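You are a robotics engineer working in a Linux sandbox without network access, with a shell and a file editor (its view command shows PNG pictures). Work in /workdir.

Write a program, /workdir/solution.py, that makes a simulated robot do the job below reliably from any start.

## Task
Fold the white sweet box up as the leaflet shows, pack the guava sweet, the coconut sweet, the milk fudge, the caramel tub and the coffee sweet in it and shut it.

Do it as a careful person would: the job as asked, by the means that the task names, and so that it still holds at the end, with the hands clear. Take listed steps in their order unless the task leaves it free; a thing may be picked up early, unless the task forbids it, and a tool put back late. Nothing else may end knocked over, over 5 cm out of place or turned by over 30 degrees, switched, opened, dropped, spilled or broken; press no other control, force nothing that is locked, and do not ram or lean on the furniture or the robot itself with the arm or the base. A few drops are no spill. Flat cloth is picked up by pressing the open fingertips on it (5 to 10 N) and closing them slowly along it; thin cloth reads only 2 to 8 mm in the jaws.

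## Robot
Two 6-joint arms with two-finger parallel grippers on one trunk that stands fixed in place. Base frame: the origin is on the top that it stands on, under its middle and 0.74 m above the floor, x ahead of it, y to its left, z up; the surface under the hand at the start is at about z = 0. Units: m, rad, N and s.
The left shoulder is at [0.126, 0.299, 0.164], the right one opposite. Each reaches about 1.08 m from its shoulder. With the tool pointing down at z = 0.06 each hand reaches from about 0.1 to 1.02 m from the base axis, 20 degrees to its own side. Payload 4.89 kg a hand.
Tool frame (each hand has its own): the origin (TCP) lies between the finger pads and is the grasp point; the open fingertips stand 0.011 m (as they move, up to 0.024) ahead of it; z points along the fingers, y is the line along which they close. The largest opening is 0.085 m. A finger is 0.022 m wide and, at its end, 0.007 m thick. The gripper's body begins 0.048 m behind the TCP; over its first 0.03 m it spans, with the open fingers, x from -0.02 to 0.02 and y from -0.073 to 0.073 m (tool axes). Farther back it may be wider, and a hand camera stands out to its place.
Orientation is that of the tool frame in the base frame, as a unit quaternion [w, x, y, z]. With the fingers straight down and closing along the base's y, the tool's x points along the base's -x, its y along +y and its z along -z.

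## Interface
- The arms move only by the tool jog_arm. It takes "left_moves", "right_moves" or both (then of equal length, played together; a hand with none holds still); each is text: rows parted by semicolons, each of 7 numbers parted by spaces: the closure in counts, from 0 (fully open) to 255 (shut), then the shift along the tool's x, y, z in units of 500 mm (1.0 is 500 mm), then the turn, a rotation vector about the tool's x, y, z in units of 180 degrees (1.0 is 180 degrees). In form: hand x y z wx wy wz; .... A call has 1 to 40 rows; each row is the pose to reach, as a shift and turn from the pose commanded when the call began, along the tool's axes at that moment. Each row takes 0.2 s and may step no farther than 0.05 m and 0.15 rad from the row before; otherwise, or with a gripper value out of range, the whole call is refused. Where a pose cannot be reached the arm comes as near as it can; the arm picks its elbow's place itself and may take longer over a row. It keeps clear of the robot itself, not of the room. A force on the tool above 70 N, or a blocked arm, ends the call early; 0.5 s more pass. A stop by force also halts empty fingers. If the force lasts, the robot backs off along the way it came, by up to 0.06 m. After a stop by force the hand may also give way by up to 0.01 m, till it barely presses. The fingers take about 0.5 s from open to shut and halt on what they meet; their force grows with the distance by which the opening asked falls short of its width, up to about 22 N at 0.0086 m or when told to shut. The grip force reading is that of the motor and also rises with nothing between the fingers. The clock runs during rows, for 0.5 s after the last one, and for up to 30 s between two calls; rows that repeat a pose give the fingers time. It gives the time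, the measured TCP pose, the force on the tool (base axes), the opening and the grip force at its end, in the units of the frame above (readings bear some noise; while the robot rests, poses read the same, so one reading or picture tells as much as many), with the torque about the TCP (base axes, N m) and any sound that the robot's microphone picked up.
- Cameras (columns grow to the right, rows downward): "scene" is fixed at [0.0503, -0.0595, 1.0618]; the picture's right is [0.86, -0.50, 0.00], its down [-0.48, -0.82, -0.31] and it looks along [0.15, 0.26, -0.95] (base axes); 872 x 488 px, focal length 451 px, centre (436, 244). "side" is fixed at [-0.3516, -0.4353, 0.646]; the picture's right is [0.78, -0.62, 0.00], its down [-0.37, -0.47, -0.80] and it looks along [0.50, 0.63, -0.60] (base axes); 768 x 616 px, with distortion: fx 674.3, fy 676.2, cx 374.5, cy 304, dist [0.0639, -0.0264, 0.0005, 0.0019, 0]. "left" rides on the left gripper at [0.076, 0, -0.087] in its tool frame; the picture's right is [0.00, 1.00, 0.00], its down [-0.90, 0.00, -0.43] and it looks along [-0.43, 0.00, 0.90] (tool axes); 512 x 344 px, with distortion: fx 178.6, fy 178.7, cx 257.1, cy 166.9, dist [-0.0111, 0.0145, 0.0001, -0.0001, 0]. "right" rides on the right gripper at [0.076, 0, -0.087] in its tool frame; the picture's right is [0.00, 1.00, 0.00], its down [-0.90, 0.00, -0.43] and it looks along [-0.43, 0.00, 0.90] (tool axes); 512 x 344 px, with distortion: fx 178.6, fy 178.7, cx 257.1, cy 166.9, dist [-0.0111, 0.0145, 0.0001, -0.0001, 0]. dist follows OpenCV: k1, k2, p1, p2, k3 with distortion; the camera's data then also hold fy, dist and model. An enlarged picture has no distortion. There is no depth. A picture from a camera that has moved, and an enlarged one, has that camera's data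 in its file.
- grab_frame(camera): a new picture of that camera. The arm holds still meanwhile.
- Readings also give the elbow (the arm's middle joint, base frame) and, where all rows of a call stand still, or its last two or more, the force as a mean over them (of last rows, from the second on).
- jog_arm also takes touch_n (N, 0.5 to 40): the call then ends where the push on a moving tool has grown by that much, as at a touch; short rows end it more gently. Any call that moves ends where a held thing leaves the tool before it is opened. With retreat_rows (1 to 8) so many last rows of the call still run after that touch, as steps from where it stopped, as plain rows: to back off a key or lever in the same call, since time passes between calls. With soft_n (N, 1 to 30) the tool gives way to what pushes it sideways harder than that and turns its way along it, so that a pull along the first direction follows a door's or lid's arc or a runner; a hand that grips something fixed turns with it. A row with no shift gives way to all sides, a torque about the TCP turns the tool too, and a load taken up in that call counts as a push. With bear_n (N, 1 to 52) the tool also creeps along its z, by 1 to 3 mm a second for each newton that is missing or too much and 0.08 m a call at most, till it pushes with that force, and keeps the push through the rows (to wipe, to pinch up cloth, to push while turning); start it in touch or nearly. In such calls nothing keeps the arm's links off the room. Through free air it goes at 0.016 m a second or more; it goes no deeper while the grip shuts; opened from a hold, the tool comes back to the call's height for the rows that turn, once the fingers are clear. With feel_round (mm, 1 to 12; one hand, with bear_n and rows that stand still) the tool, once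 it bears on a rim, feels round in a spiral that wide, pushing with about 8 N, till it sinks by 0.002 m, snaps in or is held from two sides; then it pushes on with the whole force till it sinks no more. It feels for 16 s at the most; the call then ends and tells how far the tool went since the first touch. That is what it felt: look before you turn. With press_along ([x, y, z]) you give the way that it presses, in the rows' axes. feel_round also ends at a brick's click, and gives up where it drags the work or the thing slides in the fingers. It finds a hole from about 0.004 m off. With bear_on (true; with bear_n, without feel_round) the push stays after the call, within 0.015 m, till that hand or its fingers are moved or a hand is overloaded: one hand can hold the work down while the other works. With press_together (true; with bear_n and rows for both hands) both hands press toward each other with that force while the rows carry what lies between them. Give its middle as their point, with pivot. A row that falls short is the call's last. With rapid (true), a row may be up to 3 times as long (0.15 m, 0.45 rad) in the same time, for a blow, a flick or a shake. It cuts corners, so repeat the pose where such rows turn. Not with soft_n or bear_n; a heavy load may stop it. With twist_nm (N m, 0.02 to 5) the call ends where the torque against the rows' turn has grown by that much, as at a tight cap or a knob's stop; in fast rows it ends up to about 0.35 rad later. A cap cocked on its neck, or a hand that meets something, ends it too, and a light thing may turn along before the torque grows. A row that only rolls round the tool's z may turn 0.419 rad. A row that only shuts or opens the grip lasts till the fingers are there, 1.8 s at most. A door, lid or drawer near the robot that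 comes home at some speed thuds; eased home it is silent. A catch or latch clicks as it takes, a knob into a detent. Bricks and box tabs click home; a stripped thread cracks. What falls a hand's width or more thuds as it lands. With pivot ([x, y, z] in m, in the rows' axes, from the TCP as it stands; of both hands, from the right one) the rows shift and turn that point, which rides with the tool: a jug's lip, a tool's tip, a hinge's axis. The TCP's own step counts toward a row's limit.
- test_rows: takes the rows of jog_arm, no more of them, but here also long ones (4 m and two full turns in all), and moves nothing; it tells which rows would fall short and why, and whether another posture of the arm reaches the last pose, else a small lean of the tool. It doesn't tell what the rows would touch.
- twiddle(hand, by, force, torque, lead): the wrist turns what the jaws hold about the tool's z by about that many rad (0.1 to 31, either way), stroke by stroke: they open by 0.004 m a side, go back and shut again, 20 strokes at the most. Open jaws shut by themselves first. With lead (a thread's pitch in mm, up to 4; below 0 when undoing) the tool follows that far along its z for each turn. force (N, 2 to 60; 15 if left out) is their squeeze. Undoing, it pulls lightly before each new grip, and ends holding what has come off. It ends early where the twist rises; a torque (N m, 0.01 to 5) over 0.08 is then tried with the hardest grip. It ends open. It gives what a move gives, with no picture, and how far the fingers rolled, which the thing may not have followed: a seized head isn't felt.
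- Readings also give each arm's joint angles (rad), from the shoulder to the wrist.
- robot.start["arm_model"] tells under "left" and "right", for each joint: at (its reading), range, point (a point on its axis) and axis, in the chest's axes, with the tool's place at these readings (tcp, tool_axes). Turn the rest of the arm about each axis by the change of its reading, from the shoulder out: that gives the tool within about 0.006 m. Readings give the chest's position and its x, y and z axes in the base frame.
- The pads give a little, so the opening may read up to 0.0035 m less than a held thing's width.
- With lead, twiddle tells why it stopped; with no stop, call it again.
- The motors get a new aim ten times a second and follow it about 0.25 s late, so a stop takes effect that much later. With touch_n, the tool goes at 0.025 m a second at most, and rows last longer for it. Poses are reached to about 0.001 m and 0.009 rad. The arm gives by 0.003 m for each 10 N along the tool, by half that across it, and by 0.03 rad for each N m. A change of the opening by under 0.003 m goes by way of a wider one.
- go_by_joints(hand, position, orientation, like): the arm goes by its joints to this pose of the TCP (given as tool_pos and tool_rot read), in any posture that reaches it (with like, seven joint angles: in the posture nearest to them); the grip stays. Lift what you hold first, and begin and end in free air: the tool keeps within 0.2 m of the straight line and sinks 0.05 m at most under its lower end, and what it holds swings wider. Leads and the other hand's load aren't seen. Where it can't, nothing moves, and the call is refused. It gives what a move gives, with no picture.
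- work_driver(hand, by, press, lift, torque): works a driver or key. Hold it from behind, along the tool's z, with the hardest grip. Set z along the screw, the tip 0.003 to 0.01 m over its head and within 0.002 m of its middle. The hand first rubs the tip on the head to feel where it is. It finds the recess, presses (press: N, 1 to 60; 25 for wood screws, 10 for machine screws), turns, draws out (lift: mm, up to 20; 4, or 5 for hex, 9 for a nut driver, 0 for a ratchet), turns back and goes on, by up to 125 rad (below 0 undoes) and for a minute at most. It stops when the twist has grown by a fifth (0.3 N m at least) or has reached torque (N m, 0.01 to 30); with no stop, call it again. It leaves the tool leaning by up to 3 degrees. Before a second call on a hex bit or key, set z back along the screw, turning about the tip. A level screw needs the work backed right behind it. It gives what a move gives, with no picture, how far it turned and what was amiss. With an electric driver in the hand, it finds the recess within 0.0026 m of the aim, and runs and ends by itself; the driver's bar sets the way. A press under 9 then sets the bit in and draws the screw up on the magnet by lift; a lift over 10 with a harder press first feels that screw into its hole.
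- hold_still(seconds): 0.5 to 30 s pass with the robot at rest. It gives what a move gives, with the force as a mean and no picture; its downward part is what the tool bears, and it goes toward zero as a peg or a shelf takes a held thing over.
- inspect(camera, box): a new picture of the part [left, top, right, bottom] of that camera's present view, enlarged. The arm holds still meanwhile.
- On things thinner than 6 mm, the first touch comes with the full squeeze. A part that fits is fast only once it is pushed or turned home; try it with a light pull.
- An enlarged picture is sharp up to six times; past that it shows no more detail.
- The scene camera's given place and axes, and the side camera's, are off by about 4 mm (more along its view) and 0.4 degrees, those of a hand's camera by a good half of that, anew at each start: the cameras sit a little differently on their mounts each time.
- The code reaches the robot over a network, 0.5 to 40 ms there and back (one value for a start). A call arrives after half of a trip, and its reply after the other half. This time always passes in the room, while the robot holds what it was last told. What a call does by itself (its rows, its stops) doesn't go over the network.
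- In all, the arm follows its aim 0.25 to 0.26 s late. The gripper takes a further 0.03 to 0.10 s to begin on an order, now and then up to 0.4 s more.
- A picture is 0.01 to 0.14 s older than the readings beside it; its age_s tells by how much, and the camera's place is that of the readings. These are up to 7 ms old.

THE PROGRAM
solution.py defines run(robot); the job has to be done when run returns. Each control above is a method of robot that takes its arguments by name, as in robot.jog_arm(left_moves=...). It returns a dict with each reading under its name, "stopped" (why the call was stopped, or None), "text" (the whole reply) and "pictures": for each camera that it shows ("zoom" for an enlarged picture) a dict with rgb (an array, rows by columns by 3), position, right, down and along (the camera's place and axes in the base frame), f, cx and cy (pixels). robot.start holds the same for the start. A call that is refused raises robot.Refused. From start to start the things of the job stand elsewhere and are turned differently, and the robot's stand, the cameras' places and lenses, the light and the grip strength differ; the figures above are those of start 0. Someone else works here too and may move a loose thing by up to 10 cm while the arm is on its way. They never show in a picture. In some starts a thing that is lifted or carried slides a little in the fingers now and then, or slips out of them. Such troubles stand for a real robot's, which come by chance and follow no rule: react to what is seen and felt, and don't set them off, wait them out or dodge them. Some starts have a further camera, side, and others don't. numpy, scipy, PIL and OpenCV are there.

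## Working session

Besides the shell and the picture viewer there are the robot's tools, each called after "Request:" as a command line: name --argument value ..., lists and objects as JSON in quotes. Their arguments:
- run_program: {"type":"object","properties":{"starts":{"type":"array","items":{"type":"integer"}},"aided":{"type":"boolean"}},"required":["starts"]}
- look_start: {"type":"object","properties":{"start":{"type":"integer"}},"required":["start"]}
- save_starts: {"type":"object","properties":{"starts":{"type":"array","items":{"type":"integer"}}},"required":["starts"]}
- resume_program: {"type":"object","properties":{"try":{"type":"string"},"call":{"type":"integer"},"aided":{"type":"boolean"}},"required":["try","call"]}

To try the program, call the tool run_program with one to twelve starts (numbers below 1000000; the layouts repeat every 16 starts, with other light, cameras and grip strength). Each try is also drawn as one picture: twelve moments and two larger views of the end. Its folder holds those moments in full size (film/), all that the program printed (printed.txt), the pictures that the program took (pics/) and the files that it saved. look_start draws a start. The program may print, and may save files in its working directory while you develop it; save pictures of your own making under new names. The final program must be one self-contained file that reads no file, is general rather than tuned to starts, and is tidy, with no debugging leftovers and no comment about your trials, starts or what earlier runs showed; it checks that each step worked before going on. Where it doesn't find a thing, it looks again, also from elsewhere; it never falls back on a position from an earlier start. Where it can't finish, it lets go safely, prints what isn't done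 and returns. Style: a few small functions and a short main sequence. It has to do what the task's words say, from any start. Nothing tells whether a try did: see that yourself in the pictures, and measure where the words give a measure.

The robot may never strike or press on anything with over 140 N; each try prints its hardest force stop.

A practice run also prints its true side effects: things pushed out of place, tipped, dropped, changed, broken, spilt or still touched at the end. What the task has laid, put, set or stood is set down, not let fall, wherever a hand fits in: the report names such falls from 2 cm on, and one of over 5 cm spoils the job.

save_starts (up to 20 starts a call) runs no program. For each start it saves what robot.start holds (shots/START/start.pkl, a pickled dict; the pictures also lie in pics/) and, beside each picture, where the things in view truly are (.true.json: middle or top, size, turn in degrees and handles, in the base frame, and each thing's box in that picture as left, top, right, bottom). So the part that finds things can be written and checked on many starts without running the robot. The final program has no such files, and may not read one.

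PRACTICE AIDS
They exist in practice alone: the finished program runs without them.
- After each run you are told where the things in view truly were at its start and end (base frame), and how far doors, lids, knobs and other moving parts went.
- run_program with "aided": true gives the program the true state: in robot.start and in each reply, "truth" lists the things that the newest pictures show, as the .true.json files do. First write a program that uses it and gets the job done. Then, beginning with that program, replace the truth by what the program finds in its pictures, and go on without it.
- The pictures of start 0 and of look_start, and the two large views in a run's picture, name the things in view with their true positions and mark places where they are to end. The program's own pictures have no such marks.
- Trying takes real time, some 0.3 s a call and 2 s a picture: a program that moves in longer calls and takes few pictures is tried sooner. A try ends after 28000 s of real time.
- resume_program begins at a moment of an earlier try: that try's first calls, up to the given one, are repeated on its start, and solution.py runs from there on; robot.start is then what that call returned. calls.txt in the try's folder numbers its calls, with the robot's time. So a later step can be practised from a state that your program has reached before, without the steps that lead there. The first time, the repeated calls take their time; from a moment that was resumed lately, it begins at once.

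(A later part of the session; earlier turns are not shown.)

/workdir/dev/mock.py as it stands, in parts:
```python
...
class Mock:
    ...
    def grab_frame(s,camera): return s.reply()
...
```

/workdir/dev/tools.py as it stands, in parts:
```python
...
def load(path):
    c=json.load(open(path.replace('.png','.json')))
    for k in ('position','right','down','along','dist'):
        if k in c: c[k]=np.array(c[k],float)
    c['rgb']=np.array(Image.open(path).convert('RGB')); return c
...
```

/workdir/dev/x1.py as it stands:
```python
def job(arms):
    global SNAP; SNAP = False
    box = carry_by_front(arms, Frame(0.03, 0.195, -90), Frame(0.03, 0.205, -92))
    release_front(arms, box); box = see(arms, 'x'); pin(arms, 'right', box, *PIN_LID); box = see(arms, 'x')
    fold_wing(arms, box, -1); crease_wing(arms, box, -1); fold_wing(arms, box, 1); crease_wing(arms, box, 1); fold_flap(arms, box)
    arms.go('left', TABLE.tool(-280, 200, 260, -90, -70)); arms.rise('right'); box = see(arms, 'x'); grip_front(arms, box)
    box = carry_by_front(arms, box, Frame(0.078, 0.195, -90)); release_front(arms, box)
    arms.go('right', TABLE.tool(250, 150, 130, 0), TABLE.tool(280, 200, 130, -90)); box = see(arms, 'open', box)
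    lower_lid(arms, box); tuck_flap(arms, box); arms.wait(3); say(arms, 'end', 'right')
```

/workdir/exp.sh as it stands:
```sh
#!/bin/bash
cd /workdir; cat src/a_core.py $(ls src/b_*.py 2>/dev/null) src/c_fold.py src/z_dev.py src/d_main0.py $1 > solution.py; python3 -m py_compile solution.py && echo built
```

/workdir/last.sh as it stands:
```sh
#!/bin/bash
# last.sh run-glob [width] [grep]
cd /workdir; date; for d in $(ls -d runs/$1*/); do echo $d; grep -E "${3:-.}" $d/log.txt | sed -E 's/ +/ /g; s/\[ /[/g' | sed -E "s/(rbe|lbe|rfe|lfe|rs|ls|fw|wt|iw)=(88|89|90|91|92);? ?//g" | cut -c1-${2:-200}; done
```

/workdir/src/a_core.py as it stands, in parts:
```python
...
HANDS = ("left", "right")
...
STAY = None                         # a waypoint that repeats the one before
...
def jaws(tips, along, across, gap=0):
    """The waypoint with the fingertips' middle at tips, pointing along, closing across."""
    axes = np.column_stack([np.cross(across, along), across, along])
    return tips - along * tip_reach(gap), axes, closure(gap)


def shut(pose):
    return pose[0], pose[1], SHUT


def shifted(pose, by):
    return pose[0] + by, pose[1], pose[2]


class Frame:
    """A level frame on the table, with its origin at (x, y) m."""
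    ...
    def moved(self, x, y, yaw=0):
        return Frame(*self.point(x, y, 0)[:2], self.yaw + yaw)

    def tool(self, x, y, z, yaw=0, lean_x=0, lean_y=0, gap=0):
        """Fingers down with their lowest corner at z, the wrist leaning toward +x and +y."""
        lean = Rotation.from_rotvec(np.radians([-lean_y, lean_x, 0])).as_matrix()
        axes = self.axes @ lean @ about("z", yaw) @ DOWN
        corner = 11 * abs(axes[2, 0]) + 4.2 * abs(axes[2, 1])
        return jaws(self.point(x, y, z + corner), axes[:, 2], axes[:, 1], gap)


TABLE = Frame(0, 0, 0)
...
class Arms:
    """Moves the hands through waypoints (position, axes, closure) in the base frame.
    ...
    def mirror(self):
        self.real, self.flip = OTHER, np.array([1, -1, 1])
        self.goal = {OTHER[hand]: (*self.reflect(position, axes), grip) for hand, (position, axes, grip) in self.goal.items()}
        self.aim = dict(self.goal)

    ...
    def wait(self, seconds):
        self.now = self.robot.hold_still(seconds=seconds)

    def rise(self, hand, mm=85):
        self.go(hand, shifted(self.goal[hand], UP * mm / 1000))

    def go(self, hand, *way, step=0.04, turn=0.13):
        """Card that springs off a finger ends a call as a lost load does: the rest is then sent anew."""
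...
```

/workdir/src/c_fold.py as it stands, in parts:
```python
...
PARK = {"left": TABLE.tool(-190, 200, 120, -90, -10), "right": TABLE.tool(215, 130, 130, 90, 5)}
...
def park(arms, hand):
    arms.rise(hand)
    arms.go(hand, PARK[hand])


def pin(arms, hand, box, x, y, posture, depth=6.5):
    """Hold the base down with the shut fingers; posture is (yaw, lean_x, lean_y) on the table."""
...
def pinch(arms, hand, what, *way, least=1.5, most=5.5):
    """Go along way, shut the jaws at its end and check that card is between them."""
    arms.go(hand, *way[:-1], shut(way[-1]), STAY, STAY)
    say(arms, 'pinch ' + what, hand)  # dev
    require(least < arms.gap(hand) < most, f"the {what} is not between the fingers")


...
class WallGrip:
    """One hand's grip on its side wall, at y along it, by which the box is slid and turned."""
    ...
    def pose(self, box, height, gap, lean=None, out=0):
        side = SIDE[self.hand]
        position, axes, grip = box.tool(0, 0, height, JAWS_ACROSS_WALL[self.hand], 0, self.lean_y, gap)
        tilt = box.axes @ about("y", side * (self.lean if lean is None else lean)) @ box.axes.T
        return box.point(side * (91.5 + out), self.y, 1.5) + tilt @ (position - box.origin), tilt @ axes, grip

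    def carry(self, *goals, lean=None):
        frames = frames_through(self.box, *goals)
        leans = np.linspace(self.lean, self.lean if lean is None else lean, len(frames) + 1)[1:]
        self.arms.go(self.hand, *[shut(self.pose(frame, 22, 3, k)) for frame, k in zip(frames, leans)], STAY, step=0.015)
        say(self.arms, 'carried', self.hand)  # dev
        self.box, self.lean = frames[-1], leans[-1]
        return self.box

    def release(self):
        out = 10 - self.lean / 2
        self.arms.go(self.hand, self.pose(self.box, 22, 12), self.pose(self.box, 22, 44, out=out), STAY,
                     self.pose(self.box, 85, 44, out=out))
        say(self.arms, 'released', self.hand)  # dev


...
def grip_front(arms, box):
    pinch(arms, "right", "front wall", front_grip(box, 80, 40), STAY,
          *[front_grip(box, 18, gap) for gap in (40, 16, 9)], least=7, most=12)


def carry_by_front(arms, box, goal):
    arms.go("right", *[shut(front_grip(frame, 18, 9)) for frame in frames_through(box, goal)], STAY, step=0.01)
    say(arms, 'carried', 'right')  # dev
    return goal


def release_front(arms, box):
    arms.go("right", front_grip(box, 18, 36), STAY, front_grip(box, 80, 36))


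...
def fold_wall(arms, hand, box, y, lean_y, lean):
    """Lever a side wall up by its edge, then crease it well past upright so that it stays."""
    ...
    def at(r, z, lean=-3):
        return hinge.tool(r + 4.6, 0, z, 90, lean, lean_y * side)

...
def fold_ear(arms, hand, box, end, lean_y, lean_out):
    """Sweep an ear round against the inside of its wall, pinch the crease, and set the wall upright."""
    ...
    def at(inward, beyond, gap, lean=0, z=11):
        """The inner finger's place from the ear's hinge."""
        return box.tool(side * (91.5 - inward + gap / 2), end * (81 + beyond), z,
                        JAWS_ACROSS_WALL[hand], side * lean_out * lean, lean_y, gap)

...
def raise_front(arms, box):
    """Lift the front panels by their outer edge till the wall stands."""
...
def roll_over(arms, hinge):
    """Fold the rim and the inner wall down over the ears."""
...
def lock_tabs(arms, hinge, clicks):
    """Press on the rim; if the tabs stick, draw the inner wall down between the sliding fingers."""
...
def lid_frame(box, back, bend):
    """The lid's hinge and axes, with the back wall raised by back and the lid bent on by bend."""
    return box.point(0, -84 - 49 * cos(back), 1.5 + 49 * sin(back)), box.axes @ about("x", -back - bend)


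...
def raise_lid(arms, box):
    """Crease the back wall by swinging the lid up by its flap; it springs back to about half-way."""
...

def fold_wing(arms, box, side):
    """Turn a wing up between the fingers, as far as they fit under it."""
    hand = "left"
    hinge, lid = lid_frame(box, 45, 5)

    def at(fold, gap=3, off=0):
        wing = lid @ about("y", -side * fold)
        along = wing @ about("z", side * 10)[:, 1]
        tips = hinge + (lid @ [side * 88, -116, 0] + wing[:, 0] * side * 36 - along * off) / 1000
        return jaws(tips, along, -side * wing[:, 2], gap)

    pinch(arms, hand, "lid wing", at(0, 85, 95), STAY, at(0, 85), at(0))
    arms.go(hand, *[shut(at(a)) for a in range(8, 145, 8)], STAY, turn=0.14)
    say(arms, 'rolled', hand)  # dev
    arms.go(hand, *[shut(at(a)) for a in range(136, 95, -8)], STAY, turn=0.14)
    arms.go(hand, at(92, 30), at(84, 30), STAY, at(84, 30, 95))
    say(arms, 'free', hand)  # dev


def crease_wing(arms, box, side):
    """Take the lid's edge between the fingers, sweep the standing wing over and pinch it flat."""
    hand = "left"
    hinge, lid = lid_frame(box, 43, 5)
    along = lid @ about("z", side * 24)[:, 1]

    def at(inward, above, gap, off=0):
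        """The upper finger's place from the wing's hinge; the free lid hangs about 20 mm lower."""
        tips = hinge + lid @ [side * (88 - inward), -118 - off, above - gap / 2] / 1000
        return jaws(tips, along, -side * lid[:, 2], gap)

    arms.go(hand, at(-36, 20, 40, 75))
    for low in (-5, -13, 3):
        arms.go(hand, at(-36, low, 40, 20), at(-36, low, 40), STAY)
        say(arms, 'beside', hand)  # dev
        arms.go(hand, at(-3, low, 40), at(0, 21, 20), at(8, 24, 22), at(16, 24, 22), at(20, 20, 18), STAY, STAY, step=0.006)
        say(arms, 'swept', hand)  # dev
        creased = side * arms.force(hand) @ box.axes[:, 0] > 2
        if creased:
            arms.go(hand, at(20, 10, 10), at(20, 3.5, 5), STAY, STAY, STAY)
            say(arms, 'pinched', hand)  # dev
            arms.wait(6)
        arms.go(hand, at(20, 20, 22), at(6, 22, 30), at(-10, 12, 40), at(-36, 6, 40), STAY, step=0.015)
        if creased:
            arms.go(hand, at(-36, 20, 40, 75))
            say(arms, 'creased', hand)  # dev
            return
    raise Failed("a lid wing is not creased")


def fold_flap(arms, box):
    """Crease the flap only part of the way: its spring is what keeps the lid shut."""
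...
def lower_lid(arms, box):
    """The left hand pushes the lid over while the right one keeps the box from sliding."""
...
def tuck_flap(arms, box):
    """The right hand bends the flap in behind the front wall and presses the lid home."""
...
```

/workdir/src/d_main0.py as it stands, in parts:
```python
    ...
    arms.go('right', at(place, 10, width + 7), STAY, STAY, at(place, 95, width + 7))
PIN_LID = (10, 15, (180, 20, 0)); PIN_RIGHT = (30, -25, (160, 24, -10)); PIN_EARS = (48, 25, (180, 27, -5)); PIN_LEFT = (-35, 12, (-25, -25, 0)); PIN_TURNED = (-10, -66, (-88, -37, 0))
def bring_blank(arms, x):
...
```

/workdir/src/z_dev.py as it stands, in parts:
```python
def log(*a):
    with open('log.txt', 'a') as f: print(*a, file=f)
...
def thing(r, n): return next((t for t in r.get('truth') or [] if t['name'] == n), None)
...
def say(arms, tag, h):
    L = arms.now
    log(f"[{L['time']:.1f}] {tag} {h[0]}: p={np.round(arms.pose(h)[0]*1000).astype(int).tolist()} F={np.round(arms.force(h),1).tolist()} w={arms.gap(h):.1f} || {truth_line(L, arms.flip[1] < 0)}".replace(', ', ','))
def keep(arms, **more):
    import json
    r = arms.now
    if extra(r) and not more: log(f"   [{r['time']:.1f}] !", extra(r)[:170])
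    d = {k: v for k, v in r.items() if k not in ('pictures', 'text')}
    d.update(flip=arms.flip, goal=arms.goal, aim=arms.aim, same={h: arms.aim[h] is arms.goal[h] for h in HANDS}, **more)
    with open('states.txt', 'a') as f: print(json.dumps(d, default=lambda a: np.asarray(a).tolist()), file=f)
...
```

Request:
resume_program --try "048_start3" --call 110 --aided true

```text
start 3: the program ran to its end; ended at 318 s after 26 calls; force stops 0; side effects: sweet box is still touched; picture: runs/052_start3/film.png
truly, at the start (base frame, m): white sweet box middle [0.107, 0.16, 0.002], turned 172.0 degrees; guava sweet middle [0.331, 0.303, 0.018], turned -87.0 degrees; white sweet box inside top [0.107, 0.159, 0.003], turned 172.0 degrees; coconut sweet middle [0.329, 0.213, 0.018], turned -91.0 degrees; milk fudge middle [0.327, 0.123, 0.018], turned -97.0 degrees; caramel tub middle [0.324, 0.033, 0.018], turned -91.0 degrees; coffee sweet middle [0.322, -0.057, 0.018], turned -88.0 degrees; sweet box leaflet middle [0.529, 0.156, 0.133], turned -90.0 degrees; yellow face cloth middle [0.356, 0.613, 0.02], its own corners [[0.258, 0.627, 0.003], [0.335, 0.555, 0.003], [0.529, 0.632, 0.003], [0.325, 0.723, 0.005]], 34% lying open; sweets board middle [0.327, 0.123, 0.005], turned -91.0 degrees; white sweet box left side middle [0.223, 0.144, 0.002], turned to 0.0 degrees (shut 90.0, open 0.0); white sweet box left back ear middle [0.207, 0.037, 0.002], turned to 0.0 degrees (shut 90.0, open 0.0); white sweet box left front ear middle [0.238, 0.253, 0.002], turned to -0.0 degrees (shut 90.0, open 0.0); white sweet box left lid wing middle [0.182, -0.068, 0.002], turned to 0.0 degrees (shut 90.0, open 0.0)
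truly, at the end (base frame, m): white sweet box middle [0.032, 0.212, 0.002], turned 85.0 degrees; guava sweet middle [0.331, 0.303, 0.018], turned -87.0 degrees; white sweet box inside top [0.03, 0.212, 0.003], turned 85.0 degrees; coconut sweet middle [0.329, 0.213, 0.018], turned -91.0 degrees; milk fudge middle [0.327, 0.123, 0.018], turned -97.0 degrees; caramel tub middle [0.324, 0.033, 0.018], turned -91.0 degrees; coffee sweet middle [0.322, -0.057, 0.018], turned -88.0 degrees; white sweet box inner wall middle [0.108, 0.205, 0.026], turned to 89.2 degrees (shut 90.0, open 0.0); white sweet box front wall middle [0.116, 0.204, 0.026], turned to 89.4 degrees (shut 90.0, open 0.0); white sweet box wall top middle [0.112, 0.204, 0.051], turned to 89.9 degrees (shut 90.0, open 0.0); white sweet box left side middle [0.023, 0.121, 0.026], turned to 91.5 degrees (shut 90.0, open 0.0); white sweet box right front ear middle [0.118, 0.266, 0.026], turned to 89.6 degrees (shut 90.0, open 0.0); white sweet box right side middle [0.04, 0.303, 0.026], turned to 90.1 degrees (shut 90.0, open 0.0); white sweet box left back ear middle [-0.054, 0.156, 0.025], turned to 91.1 degrees (shut 90.0, open 0.0); white sweet box back wall middle [-0.072, 0.221, 0.016], turned to 36.9 degrees (shut 90.0, open 0.0); white sweet box right back ear middle [-0.042, 0.283, 0.026], turned to 91.6 degrees (shut 90.0, open 0.0)
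truly, parts that move: white sweet box left side turns from 90 (shut) to 0 (open) degrees: 0 at the start, 0 to 91.5 on the way, 91.5 at the end; white sweet box left back ear turns from 90 (shut) to 0 (open) degrees: 0 at the start, 0 to 91.3 on the way, 91.1 at the end; white sweet box left front ear turns from 90 (shut) to 0 (open) degrees: -0 at the start, -0 to -0 on the way, -0 at the end; white sweet box left lid wing turns from 90 (shut) to 0 (open) degrees: 0 at the start, -5.3 to 140.3 on the way, 82.4 at the end; white sweet box wall top turns from 90 (shut) to 0 (open) degrees: 90.8 at the start, 89.9 to 90.8 on the way, 89.9 at the end; white sweet box inner wall turns from 90 (shut) to 0 (open) degrees: 89.7 at the start, 89.2 to 89.7 on the way, 89.2 at the end; white sweet box front wall turns from 90 (shut) to 0 (open) degrees: 89.5 at the start, 89.4 to 89.5 on the way, 89.4 at the end; white sweet box lid flap turns from 90 (shut) to 0 (open) degrees: -10.7 at the start, -36.8 to -10.7 on the way, -17.2 at the end
FAILED the left hand cannot reach its place
```

```bash
cd /workdir && ./last.sh 052 170 'wing|rolled|beside|swept|pinched|creased|s\(90|end|FAIL|!'
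```

```text
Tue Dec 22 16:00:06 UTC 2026
runs/052_start3/
[253.8] pinch lid wing l: p=[-175,338,143] F=[0.5,1.3,0.2] w=2.3 || BOX [29,201,2] -92 t0; bw=44; 
[258.1] rolled l: p=[-159,263,158] F=[-2.3,0.7,2.7] w=3.7 || BOX [29,202,1] -92 t0; l=9; lf=-26; rlw=139; 
[266.1] beside l: p=[-196,341,121] F=[0.1,0.5,-0.3] w=40.0 || BOX [29,202,2] -93 t0; rlw=71; 
[270.7] swept l: p=[-173,288,145] F=[-0.7,5.2,2.0] w=18.4 || BOX [26,197,1] -86 t0; lf=-15; rlw=111; 
[272.2] pinched l: p=[-180,287,139] F=[-2.0,3.2,1.2] w=8.2 || BOX [26,197,2] -86 t0; lf=-15; rlw=120; 
[281.5] creased l: p=[-228,343,192] F=[0.8,0.0,-0.7] w=40.1 || BOX [26,197,2] -85 t0; bw=39; 
[288.4] pinch lid wing l: p=[-183,81,142] F=[1.2,0.2,-0.1] w=3.3 || BOX [26,197,2] -85 t0; lf=-15; llw=-5; 
[292.7] rolled l: p=[-167,149,162] F=[-8.8,-14.9,6.6] w=10.4 || BOX [30,209,2] -93 t1; l=-19; lf=-37; llw=123; 
[300.8] beside l: p=[-204,77,120] F=[0.4,-0.4,-0.1] w=40.0 || BOX [30,207,2] -91 t0; bw=36; llw=66; 
[305.3] swept l: p=[-179,130,146] F=[-1.6,-4.9,0.5] w=19.4 || BOX [31,212,2] -95 t0; lf=-17; llw=116; 
[306.8] pinched l: p=[-186,131,140] F=[-1.5,-2.4,2.2] w=9.3 || BOX [31,212,2] -95 t0; lf=-17; llw=140; 
[316.2] creased l: p=[-237,80,194] F=[0.4,-0.1,-0.5] w=40.3 || BOX [32,212,2] -95 t0; bw=37; 
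 [318.3] ! left hand out of reach, approached as far as the arm can: row 8 (row 8: joint 6 at its end (1 is at the shoulder); short by 0.003 m and 0.122 rad)
FAILED the left hand cannot reach its place
[318.3] end r: p=[51,193,29] F=[1.0,4.4,19.0] w=0.0 || BOX [32,212,2] -95 t0; bw=37; 
[318.3] end l: p=[-247,105,196] F=[1.2,0.1,0.0] w=85.5 || BOX [32,212,2] -95 t0; bw=37; 
```

```bash
cd /workdir && python3 - <<'E'
s=open('src/c_fold.py').read()
s=s.replace('''    arms.go(hand, at(-36, 20, 40, 75))
    for low in (-5, -13, 3):
        arms.go(hand, at(-36, low, 40, 20), at(-36, low, 40), STAY)
        say(arms, 'beside', hand)  # dev
        arms.go(hand, at(-3, low, 40), at(0, 21, 20), at(8, 24, 22), at(16, 24, 22), at(20, 20, 18), STAY, STAY, step=0.006)
''','''    arms.go(hand, at(-20, 20, 33, 80))
    for low in (4, -5, 11):
        arms.go(hand, at(-34, low, 33, 20), at(-34, low, 33), STAY)
        say(arms, 'beside', hand)  # dev
        arms.go(hand, at(-6, low, 33), at(4, 32, 31), at(12, 29, 27), at(17, 25, 23), at(21, 20, 18), STAY, STAY, step=0.006)
''')
s=s.replace("at(20, 10, 10), at(20, 3.5, 5)","at(21, 10, 10), at(21, 3.5, 5)")
s=s.replace("arms.go(hand, at(20, 20, 22), at(6, 22, 30), at(-10, 12, 40), at(-36, 6, 40), STAY, step=0.015)","arms.go(hand, at(20, 20, 22), at(6, 22, 30), at(-10, 12, 40), at(-30, 6, 40), STAY, step=0.015)")
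s=s.replace("arms.go(hand, at(-36, 20, 40, 75))\n            say","arms.go(hand, at(-26, 16, 40, 80), facing_lid(box))\n            say")
s=s.replace('''def fold_wing(''','''def facing_lid(box):
    """The left hand behind the open lid, its camera on top."""
    hinge, lid = lid_frame(box, 40, 5)
    return jaws(hinge + lid @ [-10, -235, 25] / 1000, lid[:, 1], -lid[:, 0], 60)


def fold_wing(''')
s=s.replace("range(8, 145, 8)","range(8, 137, 8)").replace("range(136, 95, -8)","range(128, 87, -8)").replace("at(92, 30), at(84, 30), STAY, at(84, 30, 95)","at(84, 30), at(76, 30), STAY, at(76, 30, 95)")
open('src/c_fold.py','w').write(s)
s=open('src/d_main0.py').read()
s=s.replace("PIN_LID = (10, 15, (180, 20, 0))","PIN_LID = (10, 15, (180, 20, 0), 11)")
open('src/d_main0.py','w').write(s)
E
./exp.sh; LIM=0.045 python3 dev/mock.py 3 | grep -E 'wing|start|flap'; ./exp.sh dev/x1.py
```

```text
built
TIGHT 108 (-0.6, 'jump J6', 'left', 4, ((-0.246), (0.166), (0.22))) ['job:712', 'fold_wing:479', 'pinch:216']
TIGHT 109 (0.037, 'w1/tube2', 'left', 2, ((-0.17), (0.087), (0.153))) ['job:712', 'fold_wing:480']
TIGHT 110 (0.043, 'cam/w1', 'left', 2, ((-0.152), (0.138), (0.167))) ['job:712', 'fold_wing:482']
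TIGHT 112 (0.036, 'w1/tube2', 'left', 4, ((-0.217), (0.105), (0.227))) ['job:712', 'crease_wing:498']
TIGHT 114 (0.035, 'w1/tube2', 'left', 10, ((-0.174), (0.119), (0.149))) ['job:712', 'crease_wing:502']
TIGHT 116 (0.044, 'w1/tube2', 'left', 1, ((-0.181), (0.121), (0.143))) ['job:712', 'crease_wing:509']
TIGHT 117 (-0.6, 'jump J6', 'left', 11, ((-0.25), (0.184), (0.219))) ['job:712', 'crease_wing:511']
TIGHT 119 (0.044, 'w1/w3(o)', 'left', 17, ((-0.204), (0.173), (0.14))) ['job:712', 'fold_flap:525']
TIGHT 120 (0.044, 'w1/w3(o)', 'left', 0, ((-0.204), (0.173), (0.14))) ['job:712', 'fold_flap:528']
TIGHT 163 (0.032, 'f1/f2(o)', 'right', 4, ((0.13), (0.195), (0.123))) ['job:718', 'tuck_flap:579']
TIGHT 164 (0.043, 'palm/table', 'left', 3, ((-0.043), (0.195), (0.046))) ['job:718', 'tuck_flap:581']
start 3 time 426 calls 178
built
```

```bash
cd /workdir && sed -i 's|lid\[:, 1\], -lid\[:, 0\], 60)|lid[:, 1], lid[:, 0], 60)|' src/c_fold.py; ./exp.sh; LIM=0.035 python3 dev/mock.py 3 | grep -E 'wing|start|flap'; ./exp.sh dev/x1.py
```

```text
built
TIGHT 163 (0.032, 'f1/f2(o)', 'right', 4, ((0.13), (0.195), (0.123))) ['job:718', 'tuck_flap:579']
start 3 time 426 calls 178
built
```

Request:
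resume_program --try "048_start3" --call 110 --aided true

```text
start 3: the program ran to its end; ended at 399 s after 59 calls; force stops 0; side effects: none; picture: runs/053_start3/film.png
truly, at the start (base frame, m): white sweet box middle [0.107, 0.16, 0.002], turned 172.0 degrees; guava sweet middle [0.331, 0.303, 0.018], turned -87.0 degrees; white sweet box inside top [0.107, 0.159, 0.003], turned 172.0 degrees; coconut sweet middle [0.329, 0.213, 0.018], turned -91.0 degrees; milk fudge middle [0.327, 0.123, 0.018], turned -97.0 degrees; caramel tub middle [0.324, 0.033, 0.018], turned -91.0 degrees; coffee sweet middle [0.322, -0.057, 0.018], turned -88.0 degrees; sweet box leaflet middle [0.529, 0.156, 0.133], turned -90.0 degrees; yellow face cloth middle [0.356, 0.613, 0.02], its own corners [[0.258, 0.627, 0.003], [0.335, 0.555, 0.003], [0.529, 0.632, 0.003], [0.325, 0.723, 0.005]], 34% lying open; sweets board middle [0.327, 0.123, 0.005], turned -91.0 degrees; white sweet box left side middle [0.223, 0.144, 0.002], turned to 0.0 degrees (shut 90.0, open 0.0); white sweet box left back ear middle [0.207, 0.037, 0.002], turned to 0.0 degrees (shut 90.0, open 0.0); white sweet box left front ear middle [0.238, 0.253, 0.002], turned to -0.0 degrees (shut 90.0, open 0.0); white sweet box left lid wing middle [0.182, -0.068, 0.002], turned to 0.0 degrees (shut 90.0, open 0.0)
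truly, at the end (base frame, m): white sweet box middle [0.083, 0.193, 0.002], turned 90.0 degrees; guava sweet middle [0.331, 0.303, 0.018], turned -87.0 degrees; white sweet box inside top [0.081, 0.193, 0.003], turned 90.0 degrees; coconut sweet middle [0.329, 0.213, 0.018], turned -91.0 degrees; milk fudge middle [0.327, 0.123, 0.018], turned -97.0 degrees; caramel tub middle [0.324, 0.033, 0.018], turned -91.0 degrees; coffee sweet middle [0.322, -0.057, 0.018], turned -88.0 degrees; white sweet box wall top middle [0.164, 0.193, 0.051], turned to 89.1 degrees (shut 90.0, open 0.0); white sweet box lid middle [0.076, 0.193, 0.051], turned to 92.5 degrees (shut 90.0, open 0.0); white sweet box lid flap middle [0.155, 0.193, 0.031], turned to 87.1 degrees (shut 90.0, open 0.0); white sweet box inner wall middle [0.16, 0.193, 0.027], turned to 90.1 degrees (shut 90.0, open 0.0); white sweet box front wall middle [0.167, 0.193, 0.026], turned to 89.4 degrees (shut 90.0, open 0.0); white sweet box right front ear middle [0.164, 0.256, 0.026], turned to 89.6 degrees (shut 90.0, open 0.0); white sweet box right lid wing middle [0.079, 0.277, 0.032], turned to 101.3 degrees (shut 90.0, open 0.0); white sweet box back wall middle [-0.002, 0.194, 0.026], turned to 87.5 degrees (shut 90.0, open 0.0); white sweet box left lid wing middle [0.079, 0.11, 0.032], turned to 99.7 degrees (shut 90.0, open 0.0)
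truly, parts that move: white sweet box left side turns from 90 (shut) to 0 (open) degrees: 0 at the start, 0 to 91.5 on the way, 91.5 at the end; white sweet box left back ear turns from 90 (shut) to 0 (open) degrees: 0 at the start, 0 to 91.3 on the way, 89.5 at the end; white sweet box left front ear turns from 90 (shut) to 0 (open) degrees: -0 at the start, -0 to -0 on the way, -0 at the end; white sweet box left lid wing turns from 90 (shut) to 0 (open) degrees: 0 at the start, -0.1 to 169.1 on the way, 99.7 at the end; white sweet box wall top turns from 90 (shut) to 0 (open) degrees: 90.8 at the start, 89.1 to 90.8 on the way, 89.1 at the end; white sweet box inner wall turns from 90 (shut) to 0 (open) degrees: 89.7 at the start, 89.2 to 90.3 on the way, 90.1 at the end; white sweet box front wall turns from 90 (shut) to 0 (open) degrees: 89.5 at the start, 89.4 to 89.5 on the way, 89.4 at the end; white sweet box lid flap turns from 90 (shut) to 0 (open) degrees: -10.7 at the start, -30.7 to 97.8 on the way, 87.1 at the end
```

```bash
cd /workdir && ./last.sh 053 170 'pin|wing|rolled|beside|swept|pinched|creased|s\(90|end|FAIL|!'
```

```text
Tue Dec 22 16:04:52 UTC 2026
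runs/053_start3/
[251.1] pin r: p=[52,190,28] F=[5.5,-7.9,30.9] w=0.2 || BOX [29,201,1] -92 t0; lf=-11; 
[253.8] pinch lid wing l: p=[-175,338,143] F=[0.4,0.9,0.0] w=2.8 || BOX [29,201,1] -92 t0; bw=44; 
[257.9] rolled l: p=[-155,266,161] F=[-2.4,-3.1,2.8] w=3.6 || BOX [29,202,1] -92 t0; l=10; lf=-17; rlw=133; 
[265.8] beside l: p=[-187,339,130] F=[0.3,0.8,-0.1] w=32.8 || BOX [29,202,1] -92 t0; rlw=67; 
[269.7] swept l: p=[-174,287,145] F=[0.7,5.6,-0.7] w=18.3 || BOX [28,201,1] -91 t0; l=6; lf=-15; rlw=150; 
[271.2] pinched l: p=[-181,286,139] F=[-0.9,1.0,1.3] w=6.5 || BOX [28,201,1] -91 t0; l=7; lf=-12; rlw=172; 
[283.3] creased l: p=[-253,221,229] F=[0.7,0.1,-0.5] w=60.3 || BOX [28,202,1] -92 t0; lf=-11; 
[287.8] pinch lid wing l: p=[-184,81,142] F=[-1.0,2.1,2.3] w=2.8 || BOX [28,202,1] -92 t0; bw=45; 
[292.0] rolled l: p=[-160,149,161] F=[-1.1,-3.5,1.1] w=3.1 || BOX [28,202,1] -92 t0; l=8; lf=-24; llw=135; 
[299.8] beside l: p=[-197,79,129] F=[-0.2,0.3,0.1] w=32.8 || BOX [28,202,1] -92 t0; llw=68; 
[303.8] swept l: p=[-179,132,146] F=[-1.4,-5.4,1.1] w=18.2 || BOX [27,205,1] -94 t0; l=6; lf=-15; llw=144; 
[305.3] pinched l: p=[-186,132,140] F=[-1.2,-0.2,1.2] w=7.8 || BOX [27,205,1] -94 t0; l=6; lf=-15; llw=169; 
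[317.4] creased l: p=[-254,221,228] F=[0.9,-0.1,0.2] w=60.2 || BOX [28,205,1] -93 t0; lf=-15; 
[322.7] pinch lid flap l: p=[-248,171,155] F=[2.5,1.3,0.1] w=3.3 || BOX [28,205,1] -93 t0; lf=-31; llw=100; 
[341.9] pinch front wall r: p=[106,151,42] F=[1.0,0.9,0.1] w=9.4 || BOX [28,202,2] -93 t0; bw=35; lf=55; 
[362.6] s(90,37) l: p=[25,195,135] F=[-1.9,-0.8,0.9] w=0.0 || BOX [78,193,2] -90 t0; bw=90; l=36; lf=54; llw=100; rlw=102; 
[363.7] s(90,47) l: p=[33,196,121] F=[-1.4,0.1,1.6] w=0.0 || BOX [78,193,2] -90 t0; bw=90; l=47; lf=54; llw=100; rlw=102; 
[365.0] s(90,66) l: p=[36,196,94] F=[0.6,0.3,1.4] w=0.0 || BOX [78,193,2] -90 t0; bw=90; l=66; lf=54; llw=100; rlw=102; 
[399.0] end r: p=[124,194,165] F=[-0.4,-0.2,1.6] w=0.0 || BOX [83,193,2] -90 t0; bw=88; l=92; lf=87; llw=100; rlw=101; 
```

```bash
cd /workdir && ls runs/048_start3/pics | head -20; ls runs/048_start3/pics | wc -l; cat runs/048_start3/pics/$(ls runs/048_start3/pics | grep zoom | head -1 | sed 's/.png/.json/'); python3 - <<'E'
import json,glob
S=[json.loads(l) for l in open('runs/048_start3/states.txt')]
T=[(s['tag'],s['cam']) for s in S if 'tag' in s]
F=sorted(glob.glob('runs/048_start3/pics/*.png'))
print(len(T),len(F)); print(F[:8]); print(T[:8])
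from PIL import Image
print([Image.open(f).size for f in F[:12]])
E
cat dev/lib0.py | head -80
```

```text
000_left.json
000_left.png
000_right.json
000_right.png
000_scene.json
000_scene.png
000_side.json
000_side.png
8
0 4
['runs/048_start3/pics/000_left.png', 'runs/048_start3/pics/000_right.png', 'runs/048_start3/pics/000_scene.png', 'runs/048_start3/pics/000_side.png']
[]
[(512, 344), (512, 344), (872, 488), (768, 616)]
import numpy as np, cv2, time
from PIL import Image
from scipy.spatial.transform import Rotation as Rot
np.set_printoptions(precision=4, suppress=True, linewidth=200)

def qmat(q): return Rot.from_quat([q[1], q[2], q[3], q[0]]).as_matrix()
def mquat(R):
    x, y, z, w = Rot.from_matrix(R).as_quat(); return [float(w), float(x), float(y), float(z)]
def rx(d): return Rot.from_euler('x', d, degrees=True).as_matrix()
def ry(d): return Rot.from_euler('y', d, degrees=True).as_matrix()
def rz(d): return Rot.from_euler('z', d, degrees=True).as_matrix()
DOWN = np.diag([-1., 1., -1.])
def unit(v): v = np.asarray(v, float); return v / np.linalg.norm(v)

class Bot:
    def __init__(s, robot):
        s.r = robot; s.last = robot.start; s.cmd = {}; s.grip = {}
        for h in ('left', 'right'):
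            s.sync(h); s.grip[h] = int(np.clip(round((0.085 - s.last[h + '_grip_width']) / 0.085 * 255), 0, 255))
        if s.last['time'] > 0:
            import glob, json
            for f in sorted(glob.glob('/workdir/runs/*/states.txt'))[::-1]:
                m = [r for r in map(json.loads, open(f)) if 'cmd' in r and abs(r['time'] - s.last['time']) < 0.06 and all(np.abs(np.array(r[h + '_tool_pos']) - s.last[h + '_tool_pos']).max() < 5e-4 for h in s.cmd)]
                if m:
                    s.cmd = {h: (np.array(v[0]), np.array(v[1])) for h, v in m[0]['cmd'].items()}; s.grip = m[0]['grip']; log('restored', f); break
    def pose(s, h): return np.array(s.last[h + '_tool_pos']), qmat(s.last[h + '_tool_rot'])
    def sync(s, h): s.cmd[h] = s.pose(h)
    def force(s, h): return np.array(s.last[h + '_contact_force'])
    def rows(s, h, path):
        p0, R0 = s.cmd[h]; out = []
        for p, R, g in path:
            d = R0.T @ (p - p0) / 0.5; w = Rot.from_matrix(R0.T @ R).as_rotvec() / np.pi
            out.append(f"{int(g)} " + " ".join(f"{v:.6f}" for v in np.r_[d, w]))
        return ";".join(out)
    def path(s, h, way, step=0.04, turn=0.13):
        p0, R0 = s.cmd[h]; g = s.grip[h]; out = []
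        for w in way:
            p = p0 if w[0] is None else np.asarray(w[0], float); R = R0 if len(w) < 2 or w[1] is None else w[1]
            if len(w) > 2 and w[2] is not None: g = w[2]
            rv = Rot.from_matrix(R0.T @ R).as_rotvec()
            n = max(1, int(np.ceil(max(np.linalg.norm(p - p0) / step, np.linalg.norm(rv) / turn) - 1e-6)))
            for i in range(1, n + 1): out.append((p0 + (p - p0) * i / n, R0 @ Rot.from_rotvec(rv * i / n).as_matrix(), g))
            p0, R0 = p, R
        return out
    def play(s, paths, **kw):
        n = max(len(p) for p in paths.values())
        paths = {h: p + [p[-1]] * (n - len(p)) for h, p in paths.items()}
        for i in range(0, n, 40):
            s.last = s.r.jog_arm(**{h + '_moves': s.rows(h, p[i:i + 40]) for h, p in paths.items()}, **kw)
            for h, p in paths.items():
                e = p[i:i + 40][-1]; s.cmd[h] = e[:2]; s.grip[h] = e[2]
                err = np.linalg.norm(s.pose(h)[0] - e[0])
                if s.last['stopped'] or err > 0.012 or 'bear_n' in kw or 'soft_n' in kw: s.sync(h)
                if err > 0.004 and np.linalg.norm(s.force(h)) < 3 and not s.last['stopped'] and not kw: log('  SHORT', h, round(err, 4), s.extra())
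            if s.last['stopped']:
                for h in s.cmd: s.sync(h)
            keep(dict(s.last, cmd=s.cmd, grip=s.grip))
            if s.last['stopped']: break
        return s.last
    def go(s, h, *way, step=0.04, turn=0.13, **kw):
        return s.play({h: s.path(h, way, step, turn)}, **kw)
    def extra(s):
        keys = ('time', 'left_', 'right_', 'chest', 'left joints', 'right joints', 'head')
        return ' | '.join(l for l in s.last['text'].split('\n') if not l.startswith(keys) and 'stops so far' not in l)
    def say(s, tag, h):
        L = s.last
        log(f"[{L['time']:.1f}] {tag} {h[0]}: p={np.array(L[h+'_tool_pos'])} F={s.force(h)} w={L[h+'_grip_width']} gf={L[h+'_gripper_force']} {'STOP ' if L['stopped'] else ''}{s.extra().replace('stopped in ','')[:60]} || {truth_line(L)}")
    def test(s, h, *way):
        return s.r.test_rows(**{h + '_moves': s.rows(h, [(np.asarray(w[0], float), w[1], s.grip[h]) for w in way])})

def project(cam, P):
    P = np.asarray(P, float) - cam['position']
    z = P @ cam['along']; x = P @ cam['right'] / z; y = P @ cam['down'] / z
    if 'dist' in cam:
        k1, k2, p1, p2, k3 = cam['dist']; r2 = x * x + y * y; k = 1 + k1 * r2 + k2 * r2 ** 2 + k3 * r2 ** 3
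        x, y = x * k + 2 * p1 * x * y + p2 * (r2 + 2 * x * x), y * k + p1 * (r2 + 2 * y * y) + 2 * p2 * x * y
    return np.stack([cam['cx'] + cam['f'] * x, cam['cy'] + cam.get('fy', cam['f']) * y], -1)

def zoom_on(robot, name, cam, P):
    uv = project(cam, P); lo = uv.min(0); hi = uv.max(0); H, W = cam['rgb'].shape[:2]cat: runs/048_start3/pics/: Is a directory
```

```bash
cd /workdir && for d in runs/04[2-8]*; do echo $d $(ls $d/pics/*.png | wc -l) $(grep -c '"tag"' $d/states.txt); done; ls runs/046_start6/pics | head -20; cat runs/046_start6/pics/$(ls runs/046_start6/pics | grep 'zoom.*json' | head -1); cat runs/046_start6/pics/000_left.json; python3 - <<'E'
import pickle
s=pickle.load(open('shots/0/start.pkl','rb')); print({k:(v if k!='rgb' else v.shape) for k,v in s['pictures']['left'].items()}); print(list(s))
E
```

```text
runs/042_start13 4 0
runs/042_start14 4 0
runs/042_start3 4 0
runs/043_start14 4 0
runs/043_start15 4 0
runs/043_start3 4 0
runs/043_start6 4 0
runs/044_start6 0 0
runs/045_start14 4 0
runs/045_start3 4 0
runs/045_start6 4 0
runs/045_start9 4 0
runs/046_start14 4 0
runs/046_start3 4 0
runs/046_start6 4 0
runs/046_start9 4 0
runs/047_start14 0 0
runs/048_start0 4 0
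runs/048_start1 4 0
runs/048_start10 4 0
runs/048_start2 4 0
runs/048_start3 4 0
runs/048_start9 4 0
000_left.json
000_left.png
000_right.json
000_right.png
000_scene.json
000_scene.png
000_side.json
000_side.png
{"position": [0.327, 0.5267, 0.3956], "right": [0.0012, 1.0, 0.0], "down": [0.9026, -0.001, 0.4304], "along": [0.4304, -0.0004, -0.9026], "f": 178.6, "cx": 257.1, "cy": 166.9, "fy": 178.7, "dist": [-0.0111, 0.0145, 0.0001, -0.0001, 0], "model": "radial", "age_s": 0.027}{'position': array([0.4102, 0.4974, 0.3516]), 'right': array([-1.0e-04,  1.0e+00, -1.1e-03]), 'down': array([9.035e-01, 6.000e-04, 4.287e-01]), 'along': array([ 0.4287, -0.001 , -0.9035]), 'f': 178.6, 'cx': 257.1, 'cy': 166.9, 'fy': 178.7, 'dist': array([-0.0111,  0.0145,  0.0001, -0.0001,  0.    ]), 'model': 'radial', 'age_s': 0.033, 'rgb': (344, 512, 3)}
['stopped', 'text', 'time', 'left_tool_pos', 'left_tool_rot', 'left_contact_force', 'left_torque', 'left_grip_width', 'left_gripper_force', 'left_joint angles', 'left_elbow', 'right_tool_pos', 'right_tool_rot', 'right_contact_force', 'right_torque', 'right_grip_width', 'right_gripper_force', 'right_joint angles', 'right_elbow', 'chest position', 'chest axes', 'pictures', 'arm_model']ls: cannot access 'runs/044_start6/pics/*.png': No such file or directory
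ls: cannot access 'runs/047_start14/pics/*.png': No such file or directory
cat: runs/046_start6/pics/: Is a directory
```

```bash
cd /workdir && cat > src/d_main0.py <<'E'


# ---------------------------------------------------------------- aided stand-ins
LOOK = {"left": TABLE.tool(-100, 195, 140, -90, -15), "right": TABLE.tool(165, 190, 140, 90, 15)}
def mock(arms): return getattr(arms.robot, 'mock', None) is True
def snap(arms, tag, hand):
    arms.now = arms.robot.grab_frame(camera=arms.real[hand]); keep(arms, tag=tag, cam=arms.real[hand])
def see(arms, tag, hand, guess=None, pose=None):
    arms.go(hand, pose or LOOK[hand], STAY); snap(arms, tag, hand)
    t = thing(arms.now, 'white sweet box')
    if mock(arms) and guess: return guess
    return Frame(*(t['centre'] * arms.flip)[:2], ((t['yaw'] - 180 if arms.flip[1] > 0 else -t['yaw']) + 135) % 360 - 135)
SWEETS = {"guava sweet": (36, (-30, 30), 20), "coconut sweet": (48, (-52, -31), 20), "milk fudge": (44, (0, -31), 10),
          "caramel tub": (48, (52, -31), 0), "coffee sweet": (34, (30, 30), 20)}
def board_edge(arms):
    t = thing(arms.robot.start, 'sweets board'); a = np.radians((t['yaw'] % 180) - 90) * arms.flip[1]; c = t['centre'] * arms.flip
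    return min(c[0] - 0.036 - np.tan(a) * (y - c[1]) for y in np.clip([0.05, 0.35], c[1] - 0.22, c[1] + 0.22))
def pack(arms, box, name):
    width, slot, lean = SWEETS[name]
    def find():
        t = thing(arms.now, name) or thing(arms.robot.start, name)
        return Frame(*(t['centre'] * arms.flip)[:2], (0 if width == 48 else (t['yaw'] * arms.flip[1] + 45) % 90 - 45) - 90)
    sweet = find(); place = box.moved(*slot); lean = lean if sweet.origin[1] < 0.4 else 20
    def at(F, z, gap=width): return F.tool(0, 0, z, 0, lean, 0, gap)
    for z in (100, 38, 38, 38):
        arms.go('right', at(sweet, z, width + 22), STAY); snap(arms, f'{name} {z}', 'right')
        old, sweet = sweet, find()
        if np.linalg.norm(old.origin - sweet.origin) > 0.004: log('MOVED', name, old.origin, sweet.origin, z); arms.go('right', at(old, 100, width + 22), at(sweet, 100, width + 22))
        elif z < 50: break
    pinch(arms, 'right', name, at(sweet, 38, width + 22), at(sweet, 12, width + 22), at(sweet, 12), least=width - 4, most=width + 4)
    arms.go('right', shut(at(sweet, 75)), shut(at(place, 75)), STAY); say(arms, 'above', 'right'); snap(arms, 'above ' + name, 'right')
    arms.go('right', *[shut(at(place, z)) for z in (20, 12, 10)], STAY); say(arms, 'down', 'right')
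    arms.go('right', at(place, 10, width + 7), STAY, STAY, at(place, 95, width + 7))
PIN_LID = (10, 15, (180, 20, 0), 11); PIN_RIGHT = (30, -25, (160, 24, -10)); PIN_EARS = (48, 25, (180, 27, -5)); PIN_LEFT = (-35, 12, (-25, -25, 0)); PIN_TURNED = (-10, -66, (-88, -37, 0))
def bring_blank(arms, x):
    for i in range(9):
        box = see(arms, 'blank', 'right'); turned = box.yaw > 90; box = box.moved(0, 0, -180 * turned)
        goal = np.array([min(box.origin[0], x), 0.19 + 0.0012 * box.yaw, 0]); d = goal - box.origin
        if np.linalg.norm(d) < 0.008: return box, turned
        pin(arms, 'right', box, *PIN_RIGHT, depth=1)
        arms.go('right', shifted(arms.goal['right'], d / 0.8), STAY, step=0.012); say(arms, 'drag', 'right')
        arms.rise('right')
SURVEY = {'left': TABLE.tool(300, 200, 250, 0, 20, 0, 0), 'right': TABLE.tool(300, -200, 250, 0, 20, 0, 0)}
ABOVE = TABLE.tool(190, 200, 150, -90, 20)
def job(arms):
    L, R = HANDS
    for h in sorted(HANDS, key=lambda h: abs(arms.pose(h)[0][1])): arms.go(h, SURVEY[h], STAY)
    snap(arms, 'survey', R); snap(arms, 'survey', L)
    if thing(arms.now, 'white sweet box')['centre'][1] < 0: arms.mirror()
    edge = board_edge(arms); ax = min(0.03, edge - 0.178); bx = min(0.03, edge - 0.218); px = min(0.078, edge - 0.112); log('edge', edge)
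    see(arms, 'cal', L, pose=TABLE.tool(130, 200, 170, 0, 0)); see(arms, 'cal', L, pose=TABLE.tool(0, 190, 150, -60, -10)); see(arms, 'cal', L)
    see(arms, 'cal', R, pose=TABLE.tool(220, 150, 170, 0, 15)); see(arms, 'cal', R, pose=TABLE.tool(160, 200, 150, 160, 15))
    park(arms, L)
    box, turned = bring_blank(arms, ax)
    if turned:
        pin(arms, R, box, *PIN_RIGHT); box = see(arms, 'pinned r', L, box.moved(0, 0, 180)).moved(0, 0, -180); fold_wall(arms, L, box, 27, -13, 8); park(arms, R); arms.go(R, TABLE.tool(300, -50, 200, 90))
        box = see(arms, 'wall r', L, box.moved(0, 0, 180)).moved(0, 0, -180)
        g = WallGrip(arms, L, box, 0, 0, 3); g.carry(Frame(min(bx, 0), 0.235, 30), Frame(min(bx, 0), 0.235, 140), Frame(ax, 0.195, 180)); g.release()
        arms.go(L, TABLE.tool(100, 150, 170, 30), TABLE.tool(-100, 170, 170, -60), PARK[L]); arms.go(R, PARK[R])
        box = see(arms, 'half turned', R, Frame(ax, 0.195, 0))
    pin(arms, R, box, *PIN_RIGHT); box = see(arms, 'pinned', L, box); fold_wall(arms, L, box, 27, -13, 8); park(arms, R); box = see(arms, 'wall1', L, box)
    g = WallGrip(arms, L, box, -18, -10, 6); box = g.carry(Frame(ax, 0.174, 0), lean=1); g.release(); box = see(arms, 'carried', L, box)
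    pin(arms, L, box, *PIN_LEFT); box = see(arms, 'wall1 pinned', R, box)
    if not turned: fold_wall(arms, R, box, -45, 0, 3); box = see(arms, 'wall2', R, box)
    fold_ear(arms, R, box, -1, 0, 12)
    park(arms, L); box = see(arms, 'ear1', R, box); pin(arms, R, box, *PIN_EARS); box = see(arms, 'ear1 pinned', L, box)
    fold_ear(arms, L, box, -1, 10, 15); box = see(arms, 'ear2', L, box)
    fold_ear(arms, L, box, 1, -17, 15)
    arms.go(L, PARK[L], TABLE.tool(-250, 330, 150, -90, -10)); arms.rise(R); box = see(arms, 'ear3', R, box)
    g = WallGrip(arms, R, box, 35, 8, 3)
    box = g.carry(Frame(min(ax, 0.02), 0.195, -15), Frame(min(bx, 0), 0.195, -45), Frame(min(bx, 0.01), 0.195, -70), Frame(bx, 0.205, -90), lean=2)
    g.release(); arms.go(R, TABLE.tool(170, 130, 110, 0)); box = see(arms, 'turned', R, box)
    pin(arms, L, box, *PIN_TURNED); box = see(arms, 'turned pinned', R, box)
    fold_ear(arms, R, box, 1, 10, 10); box = see(arms, 'ear4', R, box)
    raise_front(arms, box); hinge = box.moved(12, 84, 90); roll_over(arms, hinge); lock_tabs(arms, hinge, 0)
    arms.rise(L, 90); arms.go(L, TABLE.tool(-200, 215, 150, -90, -45), TABLE.tool(-330, 205, 100, -90, -70))
    box = see(arms, 'front', R, box); grip_front(arms, box)
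    box = carry_by_front(arms, box, Frame(0.03, 0.205, -92)); release_front(arms, box); box = see(arms, 'moved', R, box); pin(arms, R, box, *PIN_LID); box = see(arms, 'held', L, box, facing_lid(box))
    raise_lid(arms, box); box = see(arms, 'lid', L, box, facing_lid(box))
    for side in (-1, 1):
        fold_wing(arms, box, side); crease_wing(arms, box, side); box = see(arms, f'wing{side}', L, box, facing_lid(box))
    fold_flap(arms, box)
    arms.go(L, TABLE.tool(-280, 200, 260, -90, -70)); arms.rise(R); box = see(arms, 'flap', R, box); grip_front(arms, box)
    box = carry_by_front(arms, box, Frame(px, 0.195, -90)); release_front(arms, box)
    arms.go(R, TABLE.tool(230, 150, 130, 0)); box = see(arms, 'open', R, box, ABOVE)
    for n in SWEETS: pack(arms, box, n); box = see(arms, 'packed ' + n, R, box, ABOVE)
    lower_lid(arms, box); tuck_flap(arms, box); arms.wait(3); see(arms, 'shut', R, box, ABOVE); say(arms, 'end', R)
def run(robot):
    arms = Arms(robot)
    try: job(arms)
    except Failed as e: log('FAILED', e); print('FAILED', e); say(arms, 'end', 'right'); say(arms, 'end', 'left')
E
./exp.sh; LIM=0.034 python3 dev/mock.py 3 6 14
```

```text
built
TIGHT 194 (0.032, 'f1/f2(o)', 'right', 4, ((0.13), (0.195), (0.123))) ['job:717', 'tuck_flap:579']
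start 3 time 486 calls 210
TIGHT 183 (0.026, 'f2/leaf-0.5', 'right', 1, ((0.251), (-0.018), (0.034))) ['job:716', 'pack:660', 'pinch:216']
TIGHT 194 (0.032, 'f1/f2(o)', 'right', 4, ((0.13), (0.195), (0.123))) ['job:717', 'tuck_flap:579']
start 6 time 482 calls 210
TIGHT 187 (0.032, 'f1/leaf-0.5', 'left', 1, ((0.268), (-0.225), (0.028))) ['job:716', 'pack:660', 'pinch:216']
TIGHT 205 (0.032, 'f2/f1(o)', 'left', 4, ((0.13), (-0.195), (0.123))) ['job:717', 'tuck_flap:579']
start 14 time 513 calls 221
```

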